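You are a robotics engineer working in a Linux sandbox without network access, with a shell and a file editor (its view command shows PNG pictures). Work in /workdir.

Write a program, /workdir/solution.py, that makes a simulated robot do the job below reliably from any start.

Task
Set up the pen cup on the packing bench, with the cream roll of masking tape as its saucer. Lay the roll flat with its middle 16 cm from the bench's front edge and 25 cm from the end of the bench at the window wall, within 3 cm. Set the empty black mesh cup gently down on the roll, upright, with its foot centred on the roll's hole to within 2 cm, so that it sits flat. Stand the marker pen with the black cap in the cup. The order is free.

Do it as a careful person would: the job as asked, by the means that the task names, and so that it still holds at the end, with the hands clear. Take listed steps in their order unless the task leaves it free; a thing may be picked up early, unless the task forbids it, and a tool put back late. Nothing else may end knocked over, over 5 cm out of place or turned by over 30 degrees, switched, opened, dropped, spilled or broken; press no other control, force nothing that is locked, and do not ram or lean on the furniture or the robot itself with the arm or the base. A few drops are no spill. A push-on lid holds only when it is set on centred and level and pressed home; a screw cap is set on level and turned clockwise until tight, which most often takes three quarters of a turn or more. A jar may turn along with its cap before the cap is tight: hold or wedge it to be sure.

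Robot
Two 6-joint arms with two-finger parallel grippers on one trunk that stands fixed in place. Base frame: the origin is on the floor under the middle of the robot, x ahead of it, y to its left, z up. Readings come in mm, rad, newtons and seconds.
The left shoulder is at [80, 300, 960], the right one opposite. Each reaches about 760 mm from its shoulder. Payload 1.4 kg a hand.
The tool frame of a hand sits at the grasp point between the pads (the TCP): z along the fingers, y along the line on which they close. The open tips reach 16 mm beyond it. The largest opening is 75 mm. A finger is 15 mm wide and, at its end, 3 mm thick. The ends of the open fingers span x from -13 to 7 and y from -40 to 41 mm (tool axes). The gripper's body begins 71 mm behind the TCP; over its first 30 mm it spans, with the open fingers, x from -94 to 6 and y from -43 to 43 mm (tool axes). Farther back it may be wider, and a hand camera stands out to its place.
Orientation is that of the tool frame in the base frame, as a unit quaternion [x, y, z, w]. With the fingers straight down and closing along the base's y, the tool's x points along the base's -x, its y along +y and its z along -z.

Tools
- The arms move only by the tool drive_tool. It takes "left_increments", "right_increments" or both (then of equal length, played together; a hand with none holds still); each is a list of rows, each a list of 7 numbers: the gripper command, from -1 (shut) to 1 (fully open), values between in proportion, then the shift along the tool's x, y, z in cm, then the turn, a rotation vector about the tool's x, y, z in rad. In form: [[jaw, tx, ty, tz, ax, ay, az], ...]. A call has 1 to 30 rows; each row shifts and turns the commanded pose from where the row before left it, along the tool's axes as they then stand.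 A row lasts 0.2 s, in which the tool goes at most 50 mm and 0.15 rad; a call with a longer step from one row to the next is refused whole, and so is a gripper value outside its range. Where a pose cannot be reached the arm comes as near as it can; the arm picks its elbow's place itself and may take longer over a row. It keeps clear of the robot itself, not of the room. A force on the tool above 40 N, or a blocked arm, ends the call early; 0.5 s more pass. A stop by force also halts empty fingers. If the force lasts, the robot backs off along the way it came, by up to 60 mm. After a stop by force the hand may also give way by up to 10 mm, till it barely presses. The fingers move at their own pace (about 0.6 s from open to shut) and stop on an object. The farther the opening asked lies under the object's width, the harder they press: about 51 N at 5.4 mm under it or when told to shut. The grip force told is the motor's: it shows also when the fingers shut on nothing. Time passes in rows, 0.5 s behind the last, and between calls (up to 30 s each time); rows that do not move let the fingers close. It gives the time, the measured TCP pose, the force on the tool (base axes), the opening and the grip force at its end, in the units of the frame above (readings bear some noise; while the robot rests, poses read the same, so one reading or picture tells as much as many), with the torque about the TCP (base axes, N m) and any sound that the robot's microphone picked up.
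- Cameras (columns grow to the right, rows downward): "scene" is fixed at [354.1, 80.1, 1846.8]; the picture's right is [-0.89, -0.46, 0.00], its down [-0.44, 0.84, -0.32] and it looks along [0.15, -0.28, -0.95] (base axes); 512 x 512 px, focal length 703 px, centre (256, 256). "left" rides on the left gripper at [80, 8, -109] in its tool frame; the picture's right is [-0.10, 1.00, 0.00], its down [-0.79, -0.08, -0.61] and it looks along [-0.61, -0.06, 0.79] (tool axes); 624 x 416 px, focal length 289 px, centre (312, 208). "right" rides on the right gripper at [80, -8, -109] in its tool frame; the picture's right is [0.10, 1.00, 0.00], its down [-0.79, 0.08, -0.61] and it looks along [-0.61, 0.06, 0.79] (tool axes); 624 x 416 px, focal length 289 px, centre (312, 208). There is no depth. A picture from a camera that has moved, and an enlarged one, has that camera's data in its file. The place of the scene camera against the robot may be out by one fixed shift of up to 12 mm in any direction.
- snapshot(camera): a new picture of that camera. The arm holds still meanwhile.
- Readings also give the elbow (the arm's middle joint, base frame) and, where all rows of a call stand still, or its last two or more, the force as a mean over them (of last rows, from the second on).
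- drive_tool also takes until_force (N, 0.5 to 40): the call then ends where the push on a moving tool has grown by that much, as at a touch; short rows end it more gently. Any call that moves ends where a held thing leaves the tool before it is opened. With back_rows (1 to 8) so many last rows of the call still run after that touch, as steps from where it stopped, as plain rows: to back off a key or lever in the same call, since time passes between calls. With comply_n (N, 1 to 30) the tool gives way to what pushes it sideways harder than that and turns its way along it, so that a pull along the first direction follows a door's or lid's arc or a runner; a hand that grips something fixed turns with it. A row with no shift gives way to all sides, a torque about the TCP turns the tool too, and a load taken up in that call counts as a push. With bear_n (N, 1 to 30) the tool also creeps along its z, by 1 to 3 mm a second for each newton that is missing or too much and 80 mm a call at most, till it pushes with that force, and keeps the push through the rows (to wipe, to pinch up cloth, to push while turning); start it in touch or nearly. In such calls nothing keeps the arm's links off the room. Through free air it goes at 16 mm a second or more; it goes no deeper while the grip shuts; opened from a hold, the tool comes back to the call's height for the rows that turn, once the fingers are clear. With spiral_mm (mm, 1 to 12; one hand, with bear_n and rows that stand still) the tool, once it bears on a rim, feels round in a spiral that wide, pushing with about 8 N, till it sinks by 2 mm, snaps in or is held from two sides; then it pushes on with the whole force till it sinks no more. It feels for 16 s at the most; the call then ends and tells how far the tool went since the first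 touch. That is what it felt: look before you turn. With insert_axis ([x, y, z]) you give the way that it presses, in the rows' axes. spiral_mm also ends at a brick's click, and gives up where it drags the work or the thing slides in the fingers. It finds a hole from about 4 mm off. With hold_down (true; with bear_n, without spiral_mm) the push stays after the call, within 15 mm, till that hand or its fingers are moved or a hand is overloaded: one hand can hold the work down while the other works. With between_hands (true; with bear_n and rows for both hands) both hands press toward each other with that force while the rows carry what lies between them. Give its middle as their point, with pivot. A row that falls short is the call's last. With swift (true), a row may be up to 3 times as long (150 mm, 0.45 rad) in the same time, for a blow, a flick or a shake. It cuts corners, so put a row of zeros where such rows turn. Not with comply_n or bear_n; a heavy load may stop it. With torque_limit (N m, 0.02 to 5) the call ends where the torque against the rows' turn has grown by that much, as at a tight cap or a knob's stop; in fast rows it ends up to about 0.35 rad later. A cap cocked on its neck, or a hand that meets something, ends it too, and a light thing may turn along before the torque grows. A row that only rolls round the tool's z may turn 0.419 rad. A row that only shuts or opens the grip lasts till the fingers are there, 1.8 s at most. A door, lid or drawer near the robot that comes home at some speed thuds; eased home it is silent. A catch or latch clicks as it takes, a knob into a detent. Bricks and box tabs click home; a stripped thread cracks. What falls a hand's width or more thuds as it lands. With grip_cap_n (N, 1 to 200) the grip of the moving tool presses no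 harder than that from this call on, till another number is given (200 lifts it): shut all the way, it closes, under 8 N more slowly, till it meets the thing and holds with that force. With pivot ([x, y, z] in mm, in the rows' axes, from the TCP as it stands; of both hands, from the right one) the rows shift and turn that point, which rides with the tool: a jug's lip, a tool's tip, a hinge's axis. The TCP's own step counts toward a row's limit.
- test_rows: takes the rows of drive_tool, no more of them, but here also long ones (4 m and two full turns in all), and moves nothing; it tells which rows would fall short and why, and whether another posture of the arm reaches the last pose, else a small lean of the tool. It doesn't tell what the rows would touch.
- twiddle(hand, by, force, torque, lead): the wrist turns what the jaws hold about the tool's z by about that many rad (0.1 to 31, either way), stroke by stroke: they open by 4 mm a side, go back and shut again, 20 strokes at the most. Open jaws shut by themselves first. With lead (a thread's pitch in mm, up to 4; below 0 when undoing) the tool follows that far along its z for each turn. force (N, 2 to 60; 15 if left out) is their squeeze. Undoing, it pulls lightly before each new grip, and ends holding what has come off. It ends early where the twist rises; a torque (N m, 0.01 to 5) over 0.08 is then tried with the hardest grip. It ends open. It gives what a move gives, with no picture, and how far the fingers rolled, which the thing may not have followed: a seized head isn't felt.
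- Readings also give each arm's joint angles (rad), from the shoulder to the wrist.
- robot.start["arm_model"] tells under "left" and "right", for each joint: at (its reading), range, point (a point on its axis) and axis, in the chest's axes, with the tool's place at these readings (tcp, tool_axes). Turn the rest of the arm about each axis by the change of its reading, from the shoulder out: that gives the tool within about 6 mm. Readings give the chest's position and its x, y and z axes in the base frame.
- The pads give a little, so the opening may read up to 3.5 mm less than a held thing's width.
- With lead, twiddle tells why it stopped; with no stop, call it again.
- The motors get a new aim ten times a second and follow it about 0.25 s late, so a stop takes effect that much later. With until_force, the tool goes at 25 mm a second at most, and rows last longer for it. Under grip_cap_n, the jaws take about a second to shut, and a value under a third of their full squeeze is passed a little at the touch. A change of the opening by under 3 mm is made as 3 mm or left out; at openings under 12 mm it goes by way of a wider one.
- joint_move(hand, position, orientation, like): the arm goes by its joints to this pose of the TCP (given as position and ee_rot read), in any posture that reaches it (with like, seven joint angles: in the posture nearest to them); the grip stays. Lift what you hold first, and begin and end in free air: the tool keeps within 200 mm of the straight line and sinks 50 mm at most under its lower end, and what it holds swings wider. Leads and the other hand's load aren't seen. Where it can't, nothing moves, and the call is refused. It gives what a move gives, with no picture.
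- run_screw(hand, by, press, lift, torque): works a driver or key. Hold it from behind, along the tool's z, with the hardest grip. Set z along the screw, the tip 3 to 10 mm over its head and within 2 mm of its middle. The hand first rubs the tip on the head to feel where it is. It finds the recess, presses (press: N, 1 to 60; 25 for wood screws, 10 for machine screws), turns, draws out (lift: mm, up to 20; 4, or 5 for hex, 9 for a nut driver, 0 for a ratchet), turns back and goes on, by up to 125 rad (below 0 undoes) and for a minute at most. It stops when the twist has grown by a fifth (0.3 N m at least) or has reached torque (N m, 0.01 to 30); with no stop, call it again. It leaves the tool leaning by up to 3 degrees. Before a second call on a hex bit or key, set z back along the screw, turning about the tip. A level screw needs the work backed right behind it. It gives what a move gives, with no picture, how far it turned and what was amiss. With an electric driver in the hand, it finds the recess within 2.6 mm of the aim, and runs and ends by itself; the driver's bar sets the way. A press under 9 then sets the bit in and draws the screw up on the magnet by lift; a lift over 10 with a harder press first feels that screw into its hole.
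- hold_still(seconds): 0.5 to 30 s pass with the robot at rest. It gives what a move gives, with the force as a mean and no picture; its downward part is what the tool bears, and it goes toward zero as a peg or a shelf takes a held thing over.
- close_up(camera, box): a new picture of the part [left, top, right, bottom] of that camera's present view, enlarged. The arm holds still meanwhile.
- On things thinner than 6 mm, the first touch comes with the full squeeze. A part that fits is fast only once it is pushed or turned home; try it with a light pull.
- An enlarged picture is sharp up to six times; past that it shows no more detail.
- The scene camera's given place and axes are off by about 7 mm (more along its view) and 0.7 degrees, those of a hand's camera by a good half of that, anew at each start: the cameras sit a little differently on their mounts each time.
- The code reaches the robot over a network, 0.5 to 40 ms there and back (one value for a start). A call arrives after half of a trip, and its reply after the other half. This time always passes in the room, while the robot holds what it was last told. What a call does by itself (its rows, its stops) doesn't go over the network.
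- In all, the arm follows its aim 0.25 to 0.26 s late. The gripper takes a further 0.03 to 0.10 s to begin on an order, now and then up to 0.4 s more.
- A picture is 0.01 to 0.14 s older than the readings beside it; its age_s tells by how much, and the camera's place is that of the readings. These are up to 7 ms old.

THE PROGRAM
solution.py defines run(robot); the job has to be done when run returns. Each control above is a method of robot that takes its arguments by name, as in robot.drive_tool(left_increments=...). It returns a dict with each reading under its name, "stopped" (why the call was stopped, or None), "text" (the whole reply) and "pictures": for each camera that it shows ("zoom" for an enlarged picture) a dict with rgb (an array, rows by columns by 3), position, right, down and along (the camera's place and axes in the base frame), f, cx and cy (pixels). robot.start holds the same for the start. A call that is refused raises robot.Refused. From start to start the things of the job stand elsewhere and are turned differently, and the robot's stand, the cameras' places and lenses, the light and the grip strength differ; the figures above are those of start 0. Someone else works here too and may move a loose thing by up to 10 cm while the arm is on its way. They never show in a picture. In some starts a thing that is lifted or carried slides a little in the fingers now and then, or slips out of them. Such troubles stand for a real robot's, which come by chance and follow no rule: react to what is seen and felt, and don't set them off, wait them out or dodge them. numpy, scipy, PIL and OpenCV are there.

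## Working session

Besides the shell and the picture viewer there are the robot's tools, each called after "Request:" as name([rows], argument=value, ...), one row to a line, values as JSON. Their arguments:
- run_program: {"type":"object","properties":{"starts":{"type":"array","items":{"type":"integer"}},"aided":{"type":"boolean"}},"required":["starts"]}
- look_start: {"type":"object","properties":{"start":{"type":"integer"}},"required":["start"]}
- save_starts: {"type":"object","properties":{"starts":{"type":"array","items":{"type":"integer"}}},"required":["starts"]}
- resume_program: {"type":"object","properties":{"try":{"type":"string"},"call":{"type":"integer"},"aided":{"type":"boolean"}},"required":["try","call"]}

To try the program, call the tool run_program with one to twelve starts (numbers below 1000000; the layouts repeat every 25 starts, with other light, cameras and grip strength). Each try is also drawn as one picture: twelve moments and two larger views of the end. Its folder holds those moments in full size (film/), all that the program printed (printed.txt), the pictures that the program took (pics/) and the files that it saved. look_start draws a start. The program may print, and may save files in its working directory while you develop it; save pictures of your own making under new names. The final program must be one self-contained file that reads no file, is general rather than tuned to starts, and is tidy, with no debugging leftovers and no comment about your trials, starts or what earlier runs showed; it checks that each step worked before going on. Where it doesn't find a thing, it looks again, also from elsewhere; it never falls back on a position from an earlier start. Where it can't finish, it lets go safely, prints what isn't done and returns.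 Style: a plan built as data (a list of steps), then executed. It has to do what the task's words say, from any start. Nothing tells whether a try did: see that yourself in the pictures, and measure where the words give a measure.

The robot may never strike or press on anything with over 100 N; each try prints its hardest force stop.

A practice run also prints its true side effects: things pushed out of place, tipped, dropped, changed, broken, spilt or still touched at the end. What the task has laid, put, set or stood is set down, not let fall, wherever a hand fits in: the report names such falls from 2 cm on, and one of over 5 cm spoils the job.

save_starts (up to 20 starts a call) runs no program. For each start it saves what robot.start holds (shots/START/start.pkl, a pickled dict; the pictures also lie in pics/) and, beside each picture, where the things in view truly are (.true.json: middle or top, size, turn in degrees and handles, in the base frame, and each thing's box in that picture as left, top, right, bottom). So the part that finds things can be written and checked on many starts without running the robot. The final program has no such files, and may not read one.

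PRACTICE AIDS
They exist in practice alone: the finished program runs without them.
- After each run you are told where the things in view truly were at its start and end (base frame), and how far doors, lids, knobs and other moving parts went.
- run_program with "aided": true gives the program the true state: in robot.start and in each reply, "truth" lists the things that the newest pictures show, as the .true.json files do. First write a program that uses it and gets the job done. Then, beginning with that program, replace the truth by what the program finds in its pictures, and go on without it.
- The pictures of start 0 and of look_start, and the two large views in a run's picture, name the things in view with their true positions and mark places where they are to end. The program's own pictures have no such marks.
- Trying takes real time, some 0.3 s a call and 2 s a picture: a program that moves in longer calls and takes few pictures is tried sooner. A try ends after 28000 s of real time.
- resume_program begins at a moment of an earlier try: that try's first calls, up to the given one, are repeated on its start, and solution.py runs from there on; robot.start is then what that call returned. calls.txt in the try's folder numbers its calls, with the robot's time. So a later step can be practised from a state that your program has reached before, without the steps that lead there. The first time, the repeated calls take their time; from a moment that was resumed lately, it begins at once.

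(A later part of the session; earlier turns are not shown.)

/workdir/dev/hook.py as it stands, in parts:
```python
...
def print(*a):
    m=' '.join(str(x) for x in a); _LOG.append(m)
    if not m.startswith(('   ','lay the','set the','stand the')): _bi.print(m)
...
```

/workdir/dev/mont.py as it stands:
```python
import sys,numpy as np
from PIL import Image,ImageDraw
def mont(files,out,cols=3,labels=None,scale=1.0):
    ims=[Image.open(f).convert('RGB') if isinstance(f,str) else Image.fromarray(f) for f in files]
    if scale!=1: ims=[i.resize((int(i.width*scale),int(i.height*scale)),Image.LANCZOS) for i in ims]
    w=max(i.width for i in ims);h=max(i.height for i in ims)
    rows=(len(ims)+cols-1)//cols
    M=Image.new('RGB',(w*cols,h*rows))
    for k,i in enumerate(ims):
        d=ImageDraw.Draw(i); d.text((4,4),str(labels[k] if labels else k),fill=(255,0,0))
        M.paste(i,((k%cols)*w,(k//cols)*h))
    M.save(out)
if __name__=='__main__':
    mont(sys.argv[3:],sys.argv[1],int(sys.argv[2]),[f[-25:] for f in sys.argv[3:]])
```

Request:
run_program(starts=[100,101,102,103,104,105,106,107,108,109,110,111])

```text
start 100: the program ran to its end; ended at 163 s after 144 calls; force stops 0; side effects: none; picture: runs/016_start100/film.png
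truly, at the start (base frame, mm): masking tape middle [522.0, -182.0, 862.0], turned -156.0 degrees; pen pot middle [665.0, -205.0, 899.0], turned 38.0 degrees; marker pen middle [406.0, -24.0, 859.0], turned -87.0 degrees; parcel scale tare button middle [606.0, 340.0, 914.0], slid to -0.0 (shut 0.0, open 2.0); pick-up card middle [530.0, 130.0, 850.0], turned -86.0 degrees; rubber stamp middle [690.0, 150.0, 889.0], turned -82.0 degrees; top drawer middle [611.0, 30.0, 641.0], slid to 0.0 (shut 0.0, open 328.0); parcel scale middle [805.0, 400.0, 1060.0], turned -90.0 degrees
truly, at the end (base frame, mm): masking tape middle [555.0, -49.0, 862.0], turned -145.0 degrees; pen pot middle [566.0, -54.0, 924.0], turned 56.0 degrees; marker pen middle [586.0, -59.0, 947.0], turned 162.0 degrees; pick-up card middle [530.0, 130.0, 850.0], turned -86.0 degrees; parcel scale tare button middle [606.0, 340.0, 914.0], slid to -0.0 (shut 0.0, open 2.0); rubber stamp middle [690.0, 150.0, 889.0], turned -82.0 degrees
truly, parts that move: parcel scale tare button slides from 0 (shut) to 2 (open) mm: -0 at the start, -0 to -0 on the way, -0 at the end; top drawer slides from 0 (shut) to 328 (open) mm: 0 at the start, 0 to 0 on the way, 0 at the end; ink pad lid turns from 0 (shut) to 170 (open) degrees: 170 at the start, 170 to 170 on the way, 170 at the end; second drawer slides from 0 (shut) to 328 (open) mm: 0 at the start, 0 to 0 on the way, 0 at the end
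lay the roll at its place
set the cup on the roll
stand the pen in the cup
all done

start 101: the program ran to its end; ended at 170 s after 153 calls; force stops 0; side effects: none; picture: runs/016_start101/film.png
truly, at the start (base frame, mm): masking tape middle [393.0, -219.0, 862.0], turned -79.0 degrees; pen pot middle [655.0, -268.0, 899.0], turned -34.0 degrees; marker pen middle [382.0, -38.0, 859.0], turned 95.0 degrees; parcel scale tare button middle [556.0, 290.0, 914.0], slid to -0.0 (shut 0.0, open 2.0); pick-up card middle [480.0, 80.0, 850.0], turned -86.0 degrees; rubber stamp middle [640.0, 100.0, 889.0], turned -82.0 degrees; parcel scale middle [755.0, 350.0, 1060.0], turned -90.0 degrees; top drawer middle [561.0, -20.0, 641.0], slid to 0.0 (shut 0.0, open 328.0)
truly, at the end (base frame, mm): masking tape middle [503.0, -96.0, 862.0], turned -65.0 degrees; pen pot middle [515.0, -98.0, 924.0], turned -23.0 degrees; marker pen middle [534.0, -103.0, 946.0], turned 161.0 degrees; parcel scale tare button middle [556.0, 290.0, 914.0], slid to -0.0 (shut 0.0, open 2.0); pick-up card middle [480.0, 80.0, 850.0], turned -86.0 degrees; rubber stamp middle [640.0, 100.0, 889.0], turned -82.0 degrees
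truly, parts that move: parcel scale tare button slides from 0 (shut) to 2 (open) mm: -0 at the start, -0 to -0 on the way, -0 at the end; top drawer slides from 0 (shut) to 328 (open) mm: 0 at the start, 0 to 0 on the way, 0 at the end; ink pad lid turns from 0 (shut) to 170 (open) degrees: 170 at the start, 170 to 170 on the way, 170 at the end; second drawer slides from 0 (shut) to 328 (open) mm: 0 at the start, 0 to 0 on the way, 0 at the end
lay the roll at its place
set the cup on the roll
stand the pen in the cup
all done

start 102: the program ran to its end; ended at 190 s after 160 calls; force stops 0; side effects: none; picture: runs/016_start102/film.png
truly, at the start (base frame, mm): masking tape middle [448.0, -105.0, 862.0], turned 60.0 degrees; pen pot middle [649.0, -257.0, 899.0], turned -130.0 degrees; marker pen middle [420.0, 70.0, 859.0], turned -96.0 degrees; parcel scale tare button middle [606.0, 340.0, 914.0], slid to -0.0 (shut 0.0, open 2.0); pick-up card middle [530.0, 130.0, 850.0], turned -86.0 degrees; rubber stamp middle [690.0, 150.0, 889.0], turned -82.0 degrees; top drawer middle [611.0, 30.0, 641.0], slid to 0.0 (shut 0.0, open 328.0); parcel scale middle [805.0, 400.0, 1060.0], turned -90.0 degrees
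truly, at the end (base frame, mm): masking tape middle [553.0, -46.0, 862.0], turned 55.0 degrees; pen pot middle [565.0, -52.0, 924.0], turned -113.0 degrees; marker pen middle [580.0, -64.0, 946.0], turned 158.0 degrees; pick-up card middle [530.0, 130.0, 850.0], turned -86.0 degrees; parcel scale tare button middle [606.0, 340.0, 914.0], slid to -0.0 (shut 0.0, open 2.0); rubber stamp middle [690.0, 150.0, 889.0], turned -82.0 degrees
truly, parts that move: parcel scale tare button slides from 0 (shut) to 2 (open) mm: -0 at the start, -0 to -0 on the way, -0 at the end; top drawer slides from 0 (shut) to 328 (open) mm: 0 at the start, 0 to 0 on the way, 0 at the end; ink pad lid turns from 0 (shut) to 170 (open) degrees: 170 at the start, 170 to 170 on the way, 170 at the end; second drawer slides from 0 (shut) to 328 (open) mm: 0 at the start, 0 to 0 on the way, 0 at the end
lay the roll at its place
set the cup on the roll
the cup has been moved by 81 mm
stand the pen in the cup
all done

start 103: the program ran to its end; ended at 201 s after 171 calls; force stops 0; side effects: none; picture: runs/016_start103/film.png
truly, at the start (base frame, mm): masking tape middle [517.0, -199.0, 862.0], turned -42.0 degrees; pen pot middle [705.0, -50.0, 899.0], turned -156.0 degrees; marker pen middle [434.0, 21.0, 859.0], turned 104.0 degrees; parcel scale tare button middle [606.0, 340.0, 914.0], slid to -0.0 (shut 0.0, open 2.0); pick-up card middle [530.0, 130.0, 850.0], turned -86.0 degrees; rubber stamp middle [690.0, 150.0, 889.0], turned -82.0 degrees; top drawer middle [611.0, 30.0, 641.0], slid to 0.0 (shut 0.0, open 328.0); parcel scale middle [805.0, 400.0, 1060.0], turned -90.0 degrees
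truly, at the end (base frame, mm): masking tape middle [554.0, -47.0, 862.0], turned -25.0 degrees; pen pot middle [562.0, -44.0, 924.0], turned -143.0 degrees; marker pen middle [581.0, -42.0, 945.0], turned -141.0 degrees; pick-up card middle [530.0, 130.0, 850.0], turned -86.0 degrees; parcel scale tare button middle [606.0, 340.0, 914.0], slid to -0.0 (shut 0.0, open 2.0); rubber stamp middle [690.0, 150.0, 889.0], turned -82.0 degrees
truly, parts that move: parcel scale tare button slides from 0 (shut) to 2 (open) mm: -0 at the start, -0 to -0 on the way, -0 at the end; top drawer slides from 0 (shut) to 328 (open) mm: 0 at the start, 0 to 0 on the way, 0 at the end; ink pad lid turns from 0 (shut) to 170 (open) degrees: 170 at the start, 170 to 170 on the way, 170 at the end; second drawer slides from 0 (shut) to 328 (open) mm: 0 at the start, 0 to 0 on the way, 0 at the end
lay the roll at its place
set the cup on the roll
stand the pen in the cup
the hand doesn't see the pen
stand the pen in the cup
all done

start 104: the program ran to its end; ended at 155 s after 136 calls; force stops 0; side effects: none; picture: runs/016_start104/film.png
truly, at the start (base frame, mm): masking tape middle [490.0, -133.0, 862.0], turned 3.0 degrees; pen pot middle [679.0, -91.0, 899.0], turned -10.0 degrees; marker pen middle [360.0, -28.0, 859.0], turned -88.0 degrees; pick-up card middle [430.0, 130.0, 850.0], turned -86.0 degrees; rubber stamp middle [590.0, 150.0, 889.0], turned -82.0 degrees; parcel scale middle [705.0, 400.0, 1060.0], turned -90.0 degrees; tape dispenser middle [750.0, -180.0, 886.0], turned 0.0 degrees; top drawer middle [511.0, 30.0, 641.0], slid to 0.0 (shut 0.0, open 328.0); ink pad middle [754.0, 130.0, 857.0], turned -90.0 degrees
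truly, at the end (base frame, mm): masking tape middle [455.0, -48.0, 862.0], turned 10.0 degrees; pen pot middle [466.0, -47.0, 924.0], turned 4.0 degrees; marker pen middle [486.0, -41.0, 947.0], turned -176.0 degrees; parcel scale tare button middle [506.0, 340.0, 914.0], slid to -0.0 (shut 0.0, open 2.0); pick-up card middle [430.0, 130.0, 850.0], turned -86.0 degrees; rubber stamp middle [590.0, 150.0, 889.0], turned -82.0 degrees; parcel scale middle [705.0, 400.0, 1060.0], turned -90.0 degrees
truly, parts that move: top drawer slides from 0 (shut) to 328 (open) mm: 0 at the start, 0 to 0 on the way, 0 at the end; parcel scale tare button slides from 0 (shut) to 2 (open) mm: -0 at the start, -0 to -0 on the way, -0 at the end; ink pad lid turns from 0 (shut) to 170 (open) degrees: 170 at the start, 170 to 170 on the way, 170 at the end
lay the roll at its place
the right hand was stopped: stopped in row 10 (right hand): the held thing left the tool; the commanded pose is now the measured one
set the cup on the roll
stand the pen in the cup
all done

start 105: the program ran to its end; ended at 184 s after 157 calls; force stops 0; side effects: none; picture: runs/016_start105/film.png
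truly, at the start (base frame, mm): masking tape middle [529.0, -244.0, 862.0], turned -68.0 degrees; pen pot middle [710.0, -66.0, 899.0], turned -152.0 degrees; marker pen middle [420.0, 47.0, 859.0], turned -114.0 degrees; parcel scale tare button middle [606.0, 340.0, 914.0], slid to -0.0 (shut 0.0, open 2.0); pick-up card middle [530.0, 130.0, 850.0], turned -86.0 degrees; rubber stamp middle [690.0, 150.0, 889.0], turned -82.0 degrees; top drawer middle [611.0, 30.0, 641.0], slid to 0.0 (shut 0.0, open 328.0); parcel scale middle [805.0, 400.0, 1060.0], turned -90.0 degrees
truly, at the end (base frame, mm): masking tape middle [555.0, -50.0, 862.0], turned -46.0 degrees; pen pot middle [561.0, -46.0, 924.0], turned -156.0 degrees; marker pen middle [576.0, -33.0, 945.0], turned -133.0 degrees; pick-up card middle [530.0, 130.0, 850.0], turned -86.0 degrees; parcel scale tare button middle [606.0, 340.0, 914.0], slid to -0.0 (shut 0.0, open 2.0); rubber stamp middle [690.0, 150.0, 889.0], turned -82.0 degrees
truly, parts that move: parcel scale tare button slides from 0 (shut) to 2 (open) mm: -0 at the start, -0 to -0 on the way, -0 at the end; top drawer slides from 0 (shut) to 328 (open) mm: 0 at the start, 0 to 0 on the way, 0 at the end; ink pad lid turns from 0 (shut) to 170 (open) degrees: 170 at the start, 170 to 170 on the way, 170 at the end; second drawer slides from 0 (shut) to 328 (open) mm: 0 at the start, 0 to 0 on the way, 0 at the end
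lay the roll at its place
set the cup on the roll
the cup has been moved by 25 mm
the cup has been moved by 62 mm
stand the pen in the cup
all done

start 106: the program ran to its end; ended at 178 s after 162 calls; force stops 0; side effects: none; picture: runs/016_start106/film.png
truly, at the start (base frame, mm): masking tape middle [492.0, -236.0, 862.0], turned -83.0 degrees; pen pot middle [679.0, -89.0, 899.0], turned 117.0 degrees; marker pen middle [426.0, -3.0, 859.0], turned 96.0 degrees; pick-up card middle [530.0, 130.0, 850.0], turned -86.0 degrees; rubber stamp middle [690.0, 150.0, 889.0], turned -82.0 degrees; top drawer middle [611.0, 30.0, 641.0], slid to 0.0 (shut 0.0, open 328.0); parcel scale middle [805.0, 400.0, 1060.0], turned -90.0 degrees
truly, at the end (base frame, mm): masking tape middle [553.0, -44.0, 862.0], turned -70.0 degrees; pen pot middle [562.0, -47.0, 924.0], turned 137.0 degrees; marker pen middle [581.0, -50.0, 946.0], turned 165.0 degrees; pick-up card middle [530.0, 130.0, 850.0], turned -86.0 degrees; parcel scale tare button middle [606.0, 340.0, 914.0], slid to -0.0 (shut 0.0, open 2.0); rubber stamp middle [690.0, 150.0, 889.0], turned -82.0 degrees
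truly, parts that move: top drawer slides from 0 (shut) to 328 (open) mm: 0 at the start, 0 to 0 on the way, 0 at the end; parcel scale tare button slides from 0 (shut) to 2 (open) mm: -0 at the start, -0 to -0 on the way, -0 at the end; ink pad lid turns from 0 (shut) to 170 (open) degrees: 170 at the start, 170 to 170 on the way, 170 at the end; second drawer slides from 0 (shut) to 328 (open) mm: 0 at the start, 0 to 0 on the way, 0 at the end
lay the roll at its place
the roll has been moved by 62 mm
set the cup on the roll
stand the pen in the cup
all done

start 107: the program ran to its end; ended at 178 s after 146 calls; force stops 0; side effects: none; picture: runs/016_start107/film.png
truly, at the start (base frame, mm): masking tape middle [527.0, -220.0, 862.0], turned -92.0 degrees; pen pot middle [710.0, -45.0, 899.0], turned -83.0 degrees; marker pen middle [449.0, 10.0, 859.0], turned 71.0 degrees; pick-up card middle [530.0, 130.0, 850.0], turned -86.0 degrees; rubber stamp middle [690.0, 150.0, 889.0], turned -82.0 degrees; top drawer middle [611.0, 30.0, 641.0], slid to 0.0 (shut 0.0, open 328.0); parcel scale middle [805.0, 400.0, 1060.0], turned -90.0 degrees
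truly, at the end (base frame, mm): masking tape middle [553.0, -50.0, 862.0], turned -81.0 degrees; pen pot middle [561.0, -49.0, 924.0], turned -111.0 degrees; marker pen middle [583.0, -47.0, 946.0], turned -168.0 degrees; pick-up card middle [530.0, 130.0, 850.0], turned -86.0 degrees; rubber stamp middle [690.0, 150.0, 889.0], turned -82.0 degrees
truly, parts that move: top drawer slides from 0 (shut) to 328 (open) mm: 0 at the start, 0 to 0 on the way, 0 at the end; parcel scale tare button slides from 0 (shut) to 2 (open) mm: -0 at the start, -0 to -0 on the way, -0 at the end; ink pad lid turns from 0 (shut) to 170 (open) degrees: 170 at the start, 170 to 170 on the way, 170 at the end; second drawer slides from 0 (shut) to 328 (open) mm: 0 at the start, 0 to 0 on the way, 0 at the end
lay the roll at its place
set the cup on the roll
stand the pen in the cup
all done

start 108: the program ran to its end; ended at 169 s after 150 calls; force stops 0; side effects: none; picture: runs/016_start108/film.png
truly, at the start (base frame, mm): masking tape middle [491.0, -186.0, 862.0], turned 68.0 degrees; pen pot middle [691.0, -123.0, 899.0], turned -33.0 degrees; marker pen middle [440.0, -20.0, 859.0], turned -90.0 degrees; parcel scale tare button middle [606.0, 340.0, 914.0], slid to -0.0 (shut 0.0, open 2.0); pick-up card middle [530.0, 130.0, 850.0], turned -86.0 degrees; rubber stamp middle [690.0, 150.0, 889.0], turned -82.0 degrees; top drawer middle [611.0, 30.0, 641.0], slid to 0.0 (shut 0.0, open 328.0); parcel scale middle [805.0, 400.0, 1060.0], turned -90.0 degrees
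truly, at the end (base frame, mm): masking tape middle [557.0, -51.0, 862.0], turned 81.0 degrees; pen pot middle [571.0, -51.0, 924.0], turned -17.0 degrees; marker pen middle [591.0, -44.0, 946.0], turned 168.0 degrees; pick-up card middle [530.0, 130.0, 850.0], turned -86.0 degrees; parcel scale tare button middle [606.0, 340.0, 914.0], slid to -0.0 (shut 0.0, open 2.0); rubber stamp middle [690.0, 150.0, 889.0], turned -82.0 degrees
truly, parts that move: parcel scale tare button slides from 0 (shut) to 2 (open) mm: -0 at the start, -0 to -0 on the way, -0 at the end; top drawer slides from 0 (shut) to 328 (open) mm: 0 at the start, 0 to 0 on the way, 0 at the end; ink pad lid turns from 0 (shut) to 170 (open) degrees: 170 at the start, 170 to 170 on the way, 170 at the end; second drawer slides from 0 (shut) to 328 (open) mm: 0 at the start, 0 to 0 on the way, 0 at the end
lay the roll at its place
set the cup on the roll
stand the pen in the cup
all done

start 109: the program ran to its end; ended at 168 s after 149 calls; force stops 0; side effects: none; picture: runs/016_start109/film.png
truly, at the start (base frame, mm): masking tape middle [479.0, -229.0, 862.0], turned -107.0 degrees; pen pot middle [713.0, -48.0, 899.0], turned -137.0 degrees; marker pen middle [413.0, -43.0, 859.0], turned 97.0 degrees; parcel scale tare button middle [606.0, 340.0, 914.0], slid to -0.0 (shut 0.0, open 2.0); pick-up card middle [530.0, 130.0, 850.0], turned -86.0 degrees; rubber stamp middle [690.0, 150.0, 889.0], turned -82.0 degrees; top drawer middle [611.0, 30.0, 641.0], slid to 0.0 (shut 0.0, open 328.0); parcel scale middle [805.0, 400.0, 1060.0], turned -90.0 degrees
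truly, at the end (base frame, mm): masking tape middle [555.0, -54.0, 862.0], turned -92.0 degrees; pen pot middle [563.0, -48.0, 924.0], turned -166.0 degrees; marker pen middle [577.0, -33.0, 946.0], turned -148.0 degrees; pick-up card middle [530.0, 130.0, 850.0], turned -86.0 degrees; parcel scale tare button middle [606.0, 340.0, 914.0], slid to -0.0 (shut 0.0, open 2.0); rubber stamp middle [690.0, 150.0, 889.0], turned -82.0 degrees
truly, parts that move: parcel scale tare button slides from 0 (shut) to 2 (open) mm: -0 at the start, -0 to -0 on the way, -0 at the end; top drawer slides from 0 (shut) to 328 (open) mm: 0 at the start, 0 to 0 on the way, 0 at the end; ink pad lid turns from 0 (shut) to 170 (open) degrees: 170 at the start, 170 to 170 on the way, 170 at the end; second drawer slides from 0 (shut) to 328 (open) mm: 0 at the start, 0 to 0 on the way, 0 at the end
lay the roll at its place
the right hand was stopped: stopped in row 1 (right hand): the held thing left the tool; the commanded pose is now the measured one
set the cup on the roll
stand the pen in the cup
all done

start 110: the program ran to its end; ended at 175 s after 158 calls; force stops 0; side effects: none; picture: runs/016_start110/film.png
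truly, at the start (base frame, mm): masking tape middle [480.0, -246.0, 862.0], turned 179.0 degrees; pen pot middle [657.0, -204.0, 899.0], turned -40.0 degrees; marker pen middle [441.0, 31.0, 859.0], turned 119.0 degrees; parcel scale tare button middle [606.0, 340.0, 914.0], slid to -0.0 (shut 0.0, open 2.0); pick-up card middle [530.0, 130.0, 850.0], turned -86.0 degrees; rubber stamp middle [690.0, 150.0, 889.0], turned -82.0 degrees; top drawer middle [611.0, 30.0, 641.0], slid to 0.0 (shut 0.0, open 328.0); parcel scale middle [805.0, 400.0, 1060.0], turned -90.0 degrees
truly, at the end (base frame, mm): masking tape middle [557.0, -51.0, 862.0], turned -157.0 degrees; pen pot middle [568.0, -54.0, 924.0], turned -11.0 degrees; marker pen middle [587.0, -57.0, 946.0], turned 177.0 degrees; pick-up card middle [530.0, 130.0, 850.0], turned -86.0 degrees; parcel scale tare button middle [606.0, 340.0, 914.0], slid to -0.0 (shut 0.0, open 2.0); rubber stamp middle [690.0, 150.0, 889.0], turned -82.0 degrees
truly, parts that move: parcel scale tare button slides from 0 (shut) to 2 (open) mm: -0 at the start, -0 to -0 on the way, -0 at the end; top drawer slides from 0 (shut) to 328 (open) mm: 0 at the start, 0 to 0 on the way, 0 at the end; ink pad lid turns from 0 (shut) to 170 (open) degrees: 170 at the start, 170 to 170 on the way, 170 at the end; second drawer slides from 0 (shut) to 328 (open) mm: 0 at the start, 0 to 0 on the way, 0 at the end
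lay the roll at its place
set the cup on the roll
the cup has been moved by 55 mm
the cup has been moved by 16 mm
stand the pen in the cup
all done

start 111: the program ran to its end; ended at 186 s after 162 calls; force stops 0; side effects: none; picture: runs/016_start111/film.png
truly, at the start (base frame, mm): masking tape middle [499.0, -211.0, 862.0], turned 12.0 degrees; pen pot middle [684.0, -85.0, 899.0], turned 152.0 degrees; marker pen middle [387.0, -82.0, 859.0], turned 99.0 degrees; parcel scale tare button middle [556.0, 340.0, 914.0], slid to -0.0 (shut 0.0, open 2.0); pick-up card middle [480.0, 130.0, 850.0], turned -86.0 degrees; rubber stamp middle [640.0, 150.0, 889.0], turned -82.0 degrees; parcel scale middle [755.0, 400.0, 1060.0], turned -90.0 degrees; top drawer middle [561.0, 30.0, 641.0], slid to 0.0 (shut 0.0, open 328.0); tape dispenser middle [800.0, -180.0, 886.0], turned 0.0 degrees; ink pad middle [804.0, 130.0, 857.0], turned -90.0 degrees
truly, at the end (base frame, mm): masking tape middle [509.0, -51.0, 862.0], turned 27.0 degrees; pen pot middle [516.0, -46.0, 924.0], turned 166.0 degrees; marker pen middle [531.0, -32.0, 946.0], turned -115.0 degrees; parcel scale tare button middle [556.0, 340.0, 914.0], slid to -0.0 (shut 0.0, open 2.0); pick-up card middle [480.0, 130.0, 850.0], turned -86.0 degrees; rubber stamp middle [640.0, 150.0, 889.0], turned -82.0 degrees
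truly, parts that move: parcel scale tare button slides from 0 (shut) to 2 (open) mm: -0 at the start, -0 to -0 on the way, -0 at the end; top drawer slides from 0 (shut) to 328 (open) mm: 0 at the start, 0 to 0 on the way, 0 at the end; ink pad lid turns from 0 (shut) to 170 (open) degrees: 170 at the start, 170 to 170 on the way, 170 at the end; second drawer slides from 0 (shut) to 328 (open) mm: 0 at the start, 0 to 0 on the way, 0 at the end
lay the roll at its place
set the cup on the roll
the cup has been moved by 73 mm
stand the pen in the cup
all done
```

```bash
cd /workdir; cp solution.py good_016.py; ls runs/016_start103 runs/016_start103/film | head -40; ls runs/016_start103/pics | wc -l; cat > dev/ends.py <<'EOF'
import sys,glob,numpy as np,cv2
sys.path.insert(0,'/workdir/dev')
from mont import mont
from PIL import Image
ims=[];labs=[]
for d in sorted(glob.glob(f'/workdir/runs/{int(sys.argv[1]):03d}_start*'),key=lambda d:int(d.split('start')[-1])):
    im=np.array(Image.open(d+'/film.png').convert('RGB'))
    ims.append(cv2.resize(im[600:1000,660:1260],(450,300),interpolation=cv2.INTER_AREA)); labs.append(d.split('/')[-1])
mont(ims,'/workdir/view/a.png',3,labs)
EOF
python3 dev/ends.py 16; python3 - <<'EOF'
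import numpy as np
R={100:((555,-49),(566,-54),(530,130)),101:((503,-96),(515,-98),(480,80)),102:((553,-46),(565,-52),(530,130)),103:((554,-47),(562,-44),(530,130)),104:((455,-48),(466,-47),(430,130)),105:((555,-50),(561,-46),(530,130)),106:((553,-44),(562,-47),(530,130)),107:((553,-50),(561,-49),(530,130)),108:((557,-51),(571,-51),(530,130)),109:((555,-54),(563,-48),(530,130)),110:((557,-51),(568,-54),(530,130)),111:((509,-51),(516,-46),(480,130))}
for k,(r,c,card) in R.items(): print(k,'roll off %.1f'%np.hypot(*(np.subtract(r,card)-[20,-180])),'cup off %.1f'%np.hypot(*np.subtract(c,r)))
EOF
```

```text
runs/016_start103:
calls.txt
film
film.png
pics
printed.txt
solution.py

runs/016_start103/film:
00_0s.png
01_6s.png
02_16s.png
03_34s.png
04_54s.png
05_74s.png
06_86s.png
07_110s.png
08_122s.png
09_142s.png
10_174s.png
11_201s.png
118
100 roll off 5.1 cup off 12.1
101 roll off 5.0 cup off 12.2
102 roll off 5.0 cup off 13.4
103 roll off 5.0 cup off 8.5
104 roll off 5.4 cup off 11.0
105 roll off 5.0 cup off 7.2
106 roll off 6.7 cup off 9.5
107 roll off 3.0 cup off 8.1
108 roll off 7.1 cup off 14.0
109 roll off 6.4 cup off 10.0
110 roll off 7.1 cup off 11.4
111 roll off 9.1 cup off 8.6
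```

View /workdir/view/a.png

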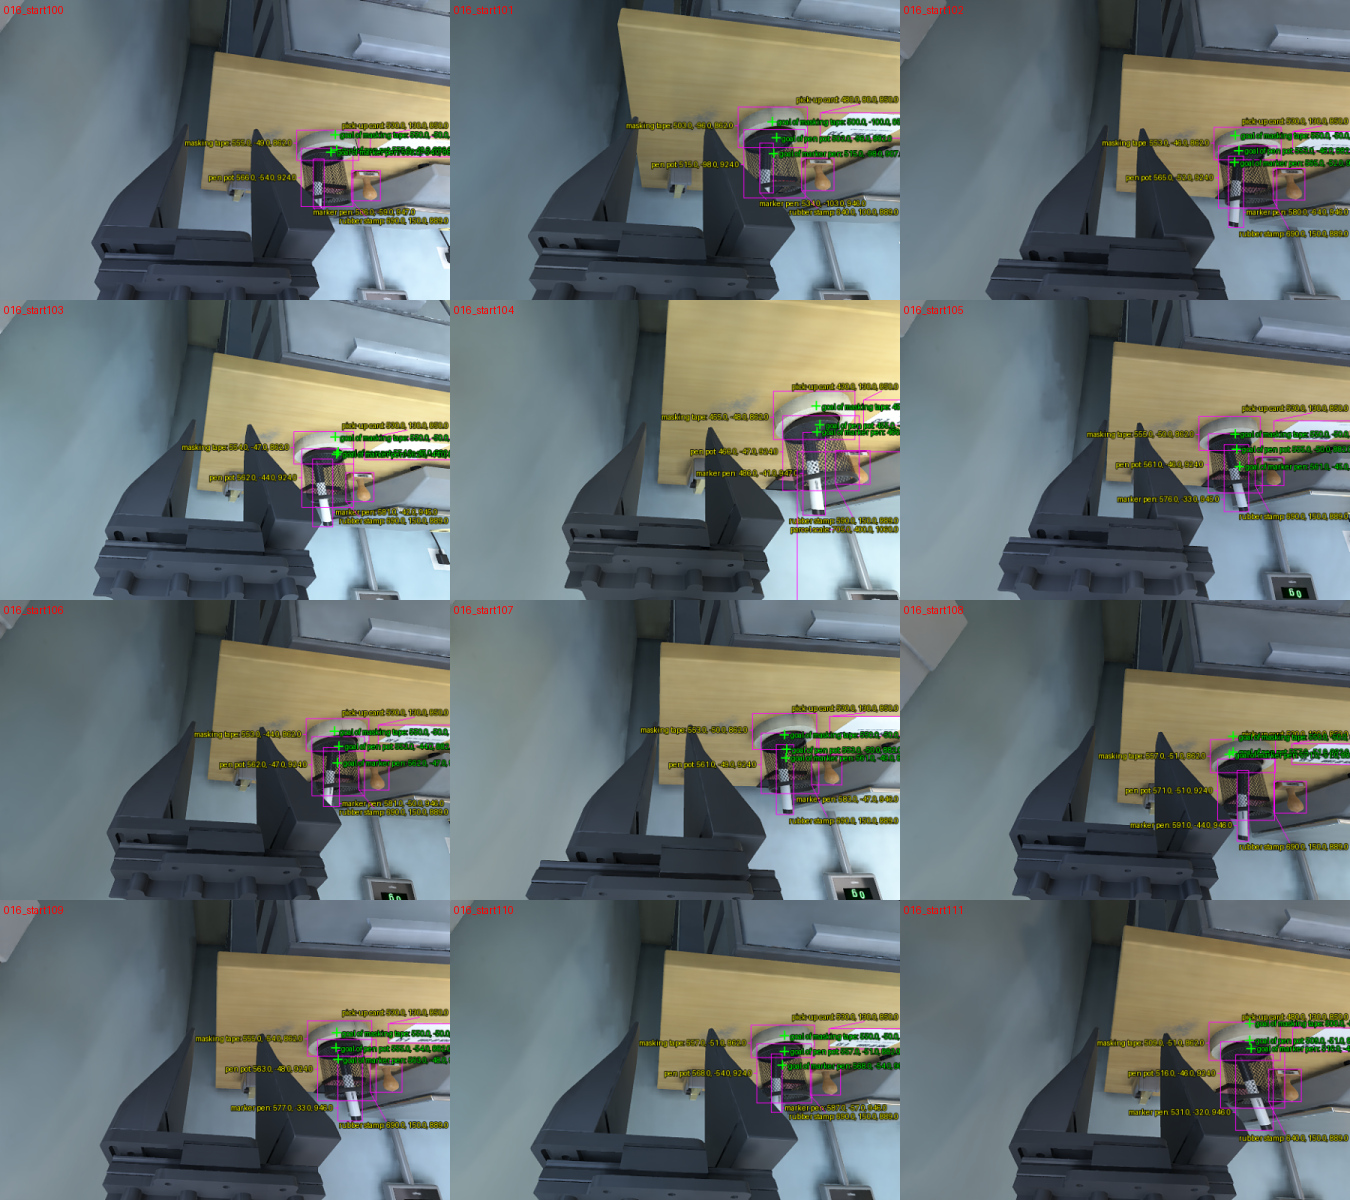

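```bash
cd /workdir && ls runs/016_start103/pics/*.png | xargs -n1 basename | tr '\n' ' '; grep -n "snapshot\|close_up" runs/016_start103/calls.txt | tr '\n' ';' | cut -c1-1800
```

```text
000_left.png 000_right.png 000_scene.png 004_scene.png 005_scene.png 006_zoom.png 007_scene.png 008_scene.png 009_zoom.png 010_zoom.png 011_zoom.png 015_right.png 016_scene.png 018_scene.png 022_right.png 029_right.png 037_right.png 038_scene.png 041_right.png 042_scene.png 058_scene.png 059_zoom.png 060_zoom.png 061_zoom.png 065_right.png 066_scene.png 072_right.png 077_right.png 087_right.png 088_scene.png 091_right.png 092_scene.png 107_scene.png 108_zoom.png 109_zoom.png 110_zoom.png 114_right.png 115_scene.png 118_right.png 124_scene.png 125_zoom.png 126_zoom.png 127_zoom.png 131_left.png 132_scene.png 134_scene.png 137_left.png 144_left.png 152_left.png 153_scene.png 155_left.png 156_left.png 158_left.png 189_scene.png 190_zoom.png 191_zoom.png 192_zoom.png 193_zoom.png 194_zoom.png 3:3 5.4 s snapshot;4:4 5.5 s snapshot;5:5 5.9 s close_up;6:6 6.2 s snapshot;7:7 6.3 s snapshot;8:8 6.7 s close_up;9:9 7.4 s close_up;10:10 8.8 s close_up;13:13 12.8 s snapshot;14:14 12.9 s snapshot;16:16 16.1 s snapshot;20:20 21.1 s snapshot;25:25 26.2 s snapshot;32:32 33.6 s snapshot;33:33 33.8 s snapshot;36:36 37.5 s snapshot;37:37 37.6 s snapshot;51:51 54.3 s snapshot;52:52 54.8 s close_up;53:53 55.5 s close_up;54:54 57.1 s close_up;57:57 62.3 s snapshot;58:58 62.4 s snapshot;63:63 68.6 s snapshot;68:68 72.5 s snapshot;76:76 80.9 s snapshot;77:77 81.1 s snapshot;80:80 85.4 s snapshot;81:81 85.6 s snapshot;94:94 102.0 s snapshot;95:95 102.5 s close_up;96:96 103.2 s close_up;97:97 104.7 s close_up;100:100 110.0 s snapshot;101:101 110.0 s snapshot;104:104 113.7 s snapshot;108:108 122.3 s snapshot;109:109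 122.7 s close_up;110:110 123.4 s close_up;111:111 124.9 s close_up;114:114 130.0 s snapshot;115:115 130.1 s snapshot;117:117 134.6 s snapshot;120:120 139.9 s snapshot;126:126 145.8 s snapshot;133:133 153.1 s snapshot;134:134 153.3 s snapshot;136:136 157.6 s snapshot;137:137 157.8 s snapshot;139:139 160.6 s snapshot;166:166 196.5 s snapshot;167:167 196.9 s close_up;168:168 197.5 s close_up;169:169 199.0 s close_up;170:170 201.2 s close_up;171:171 201.5 s close_up;
```

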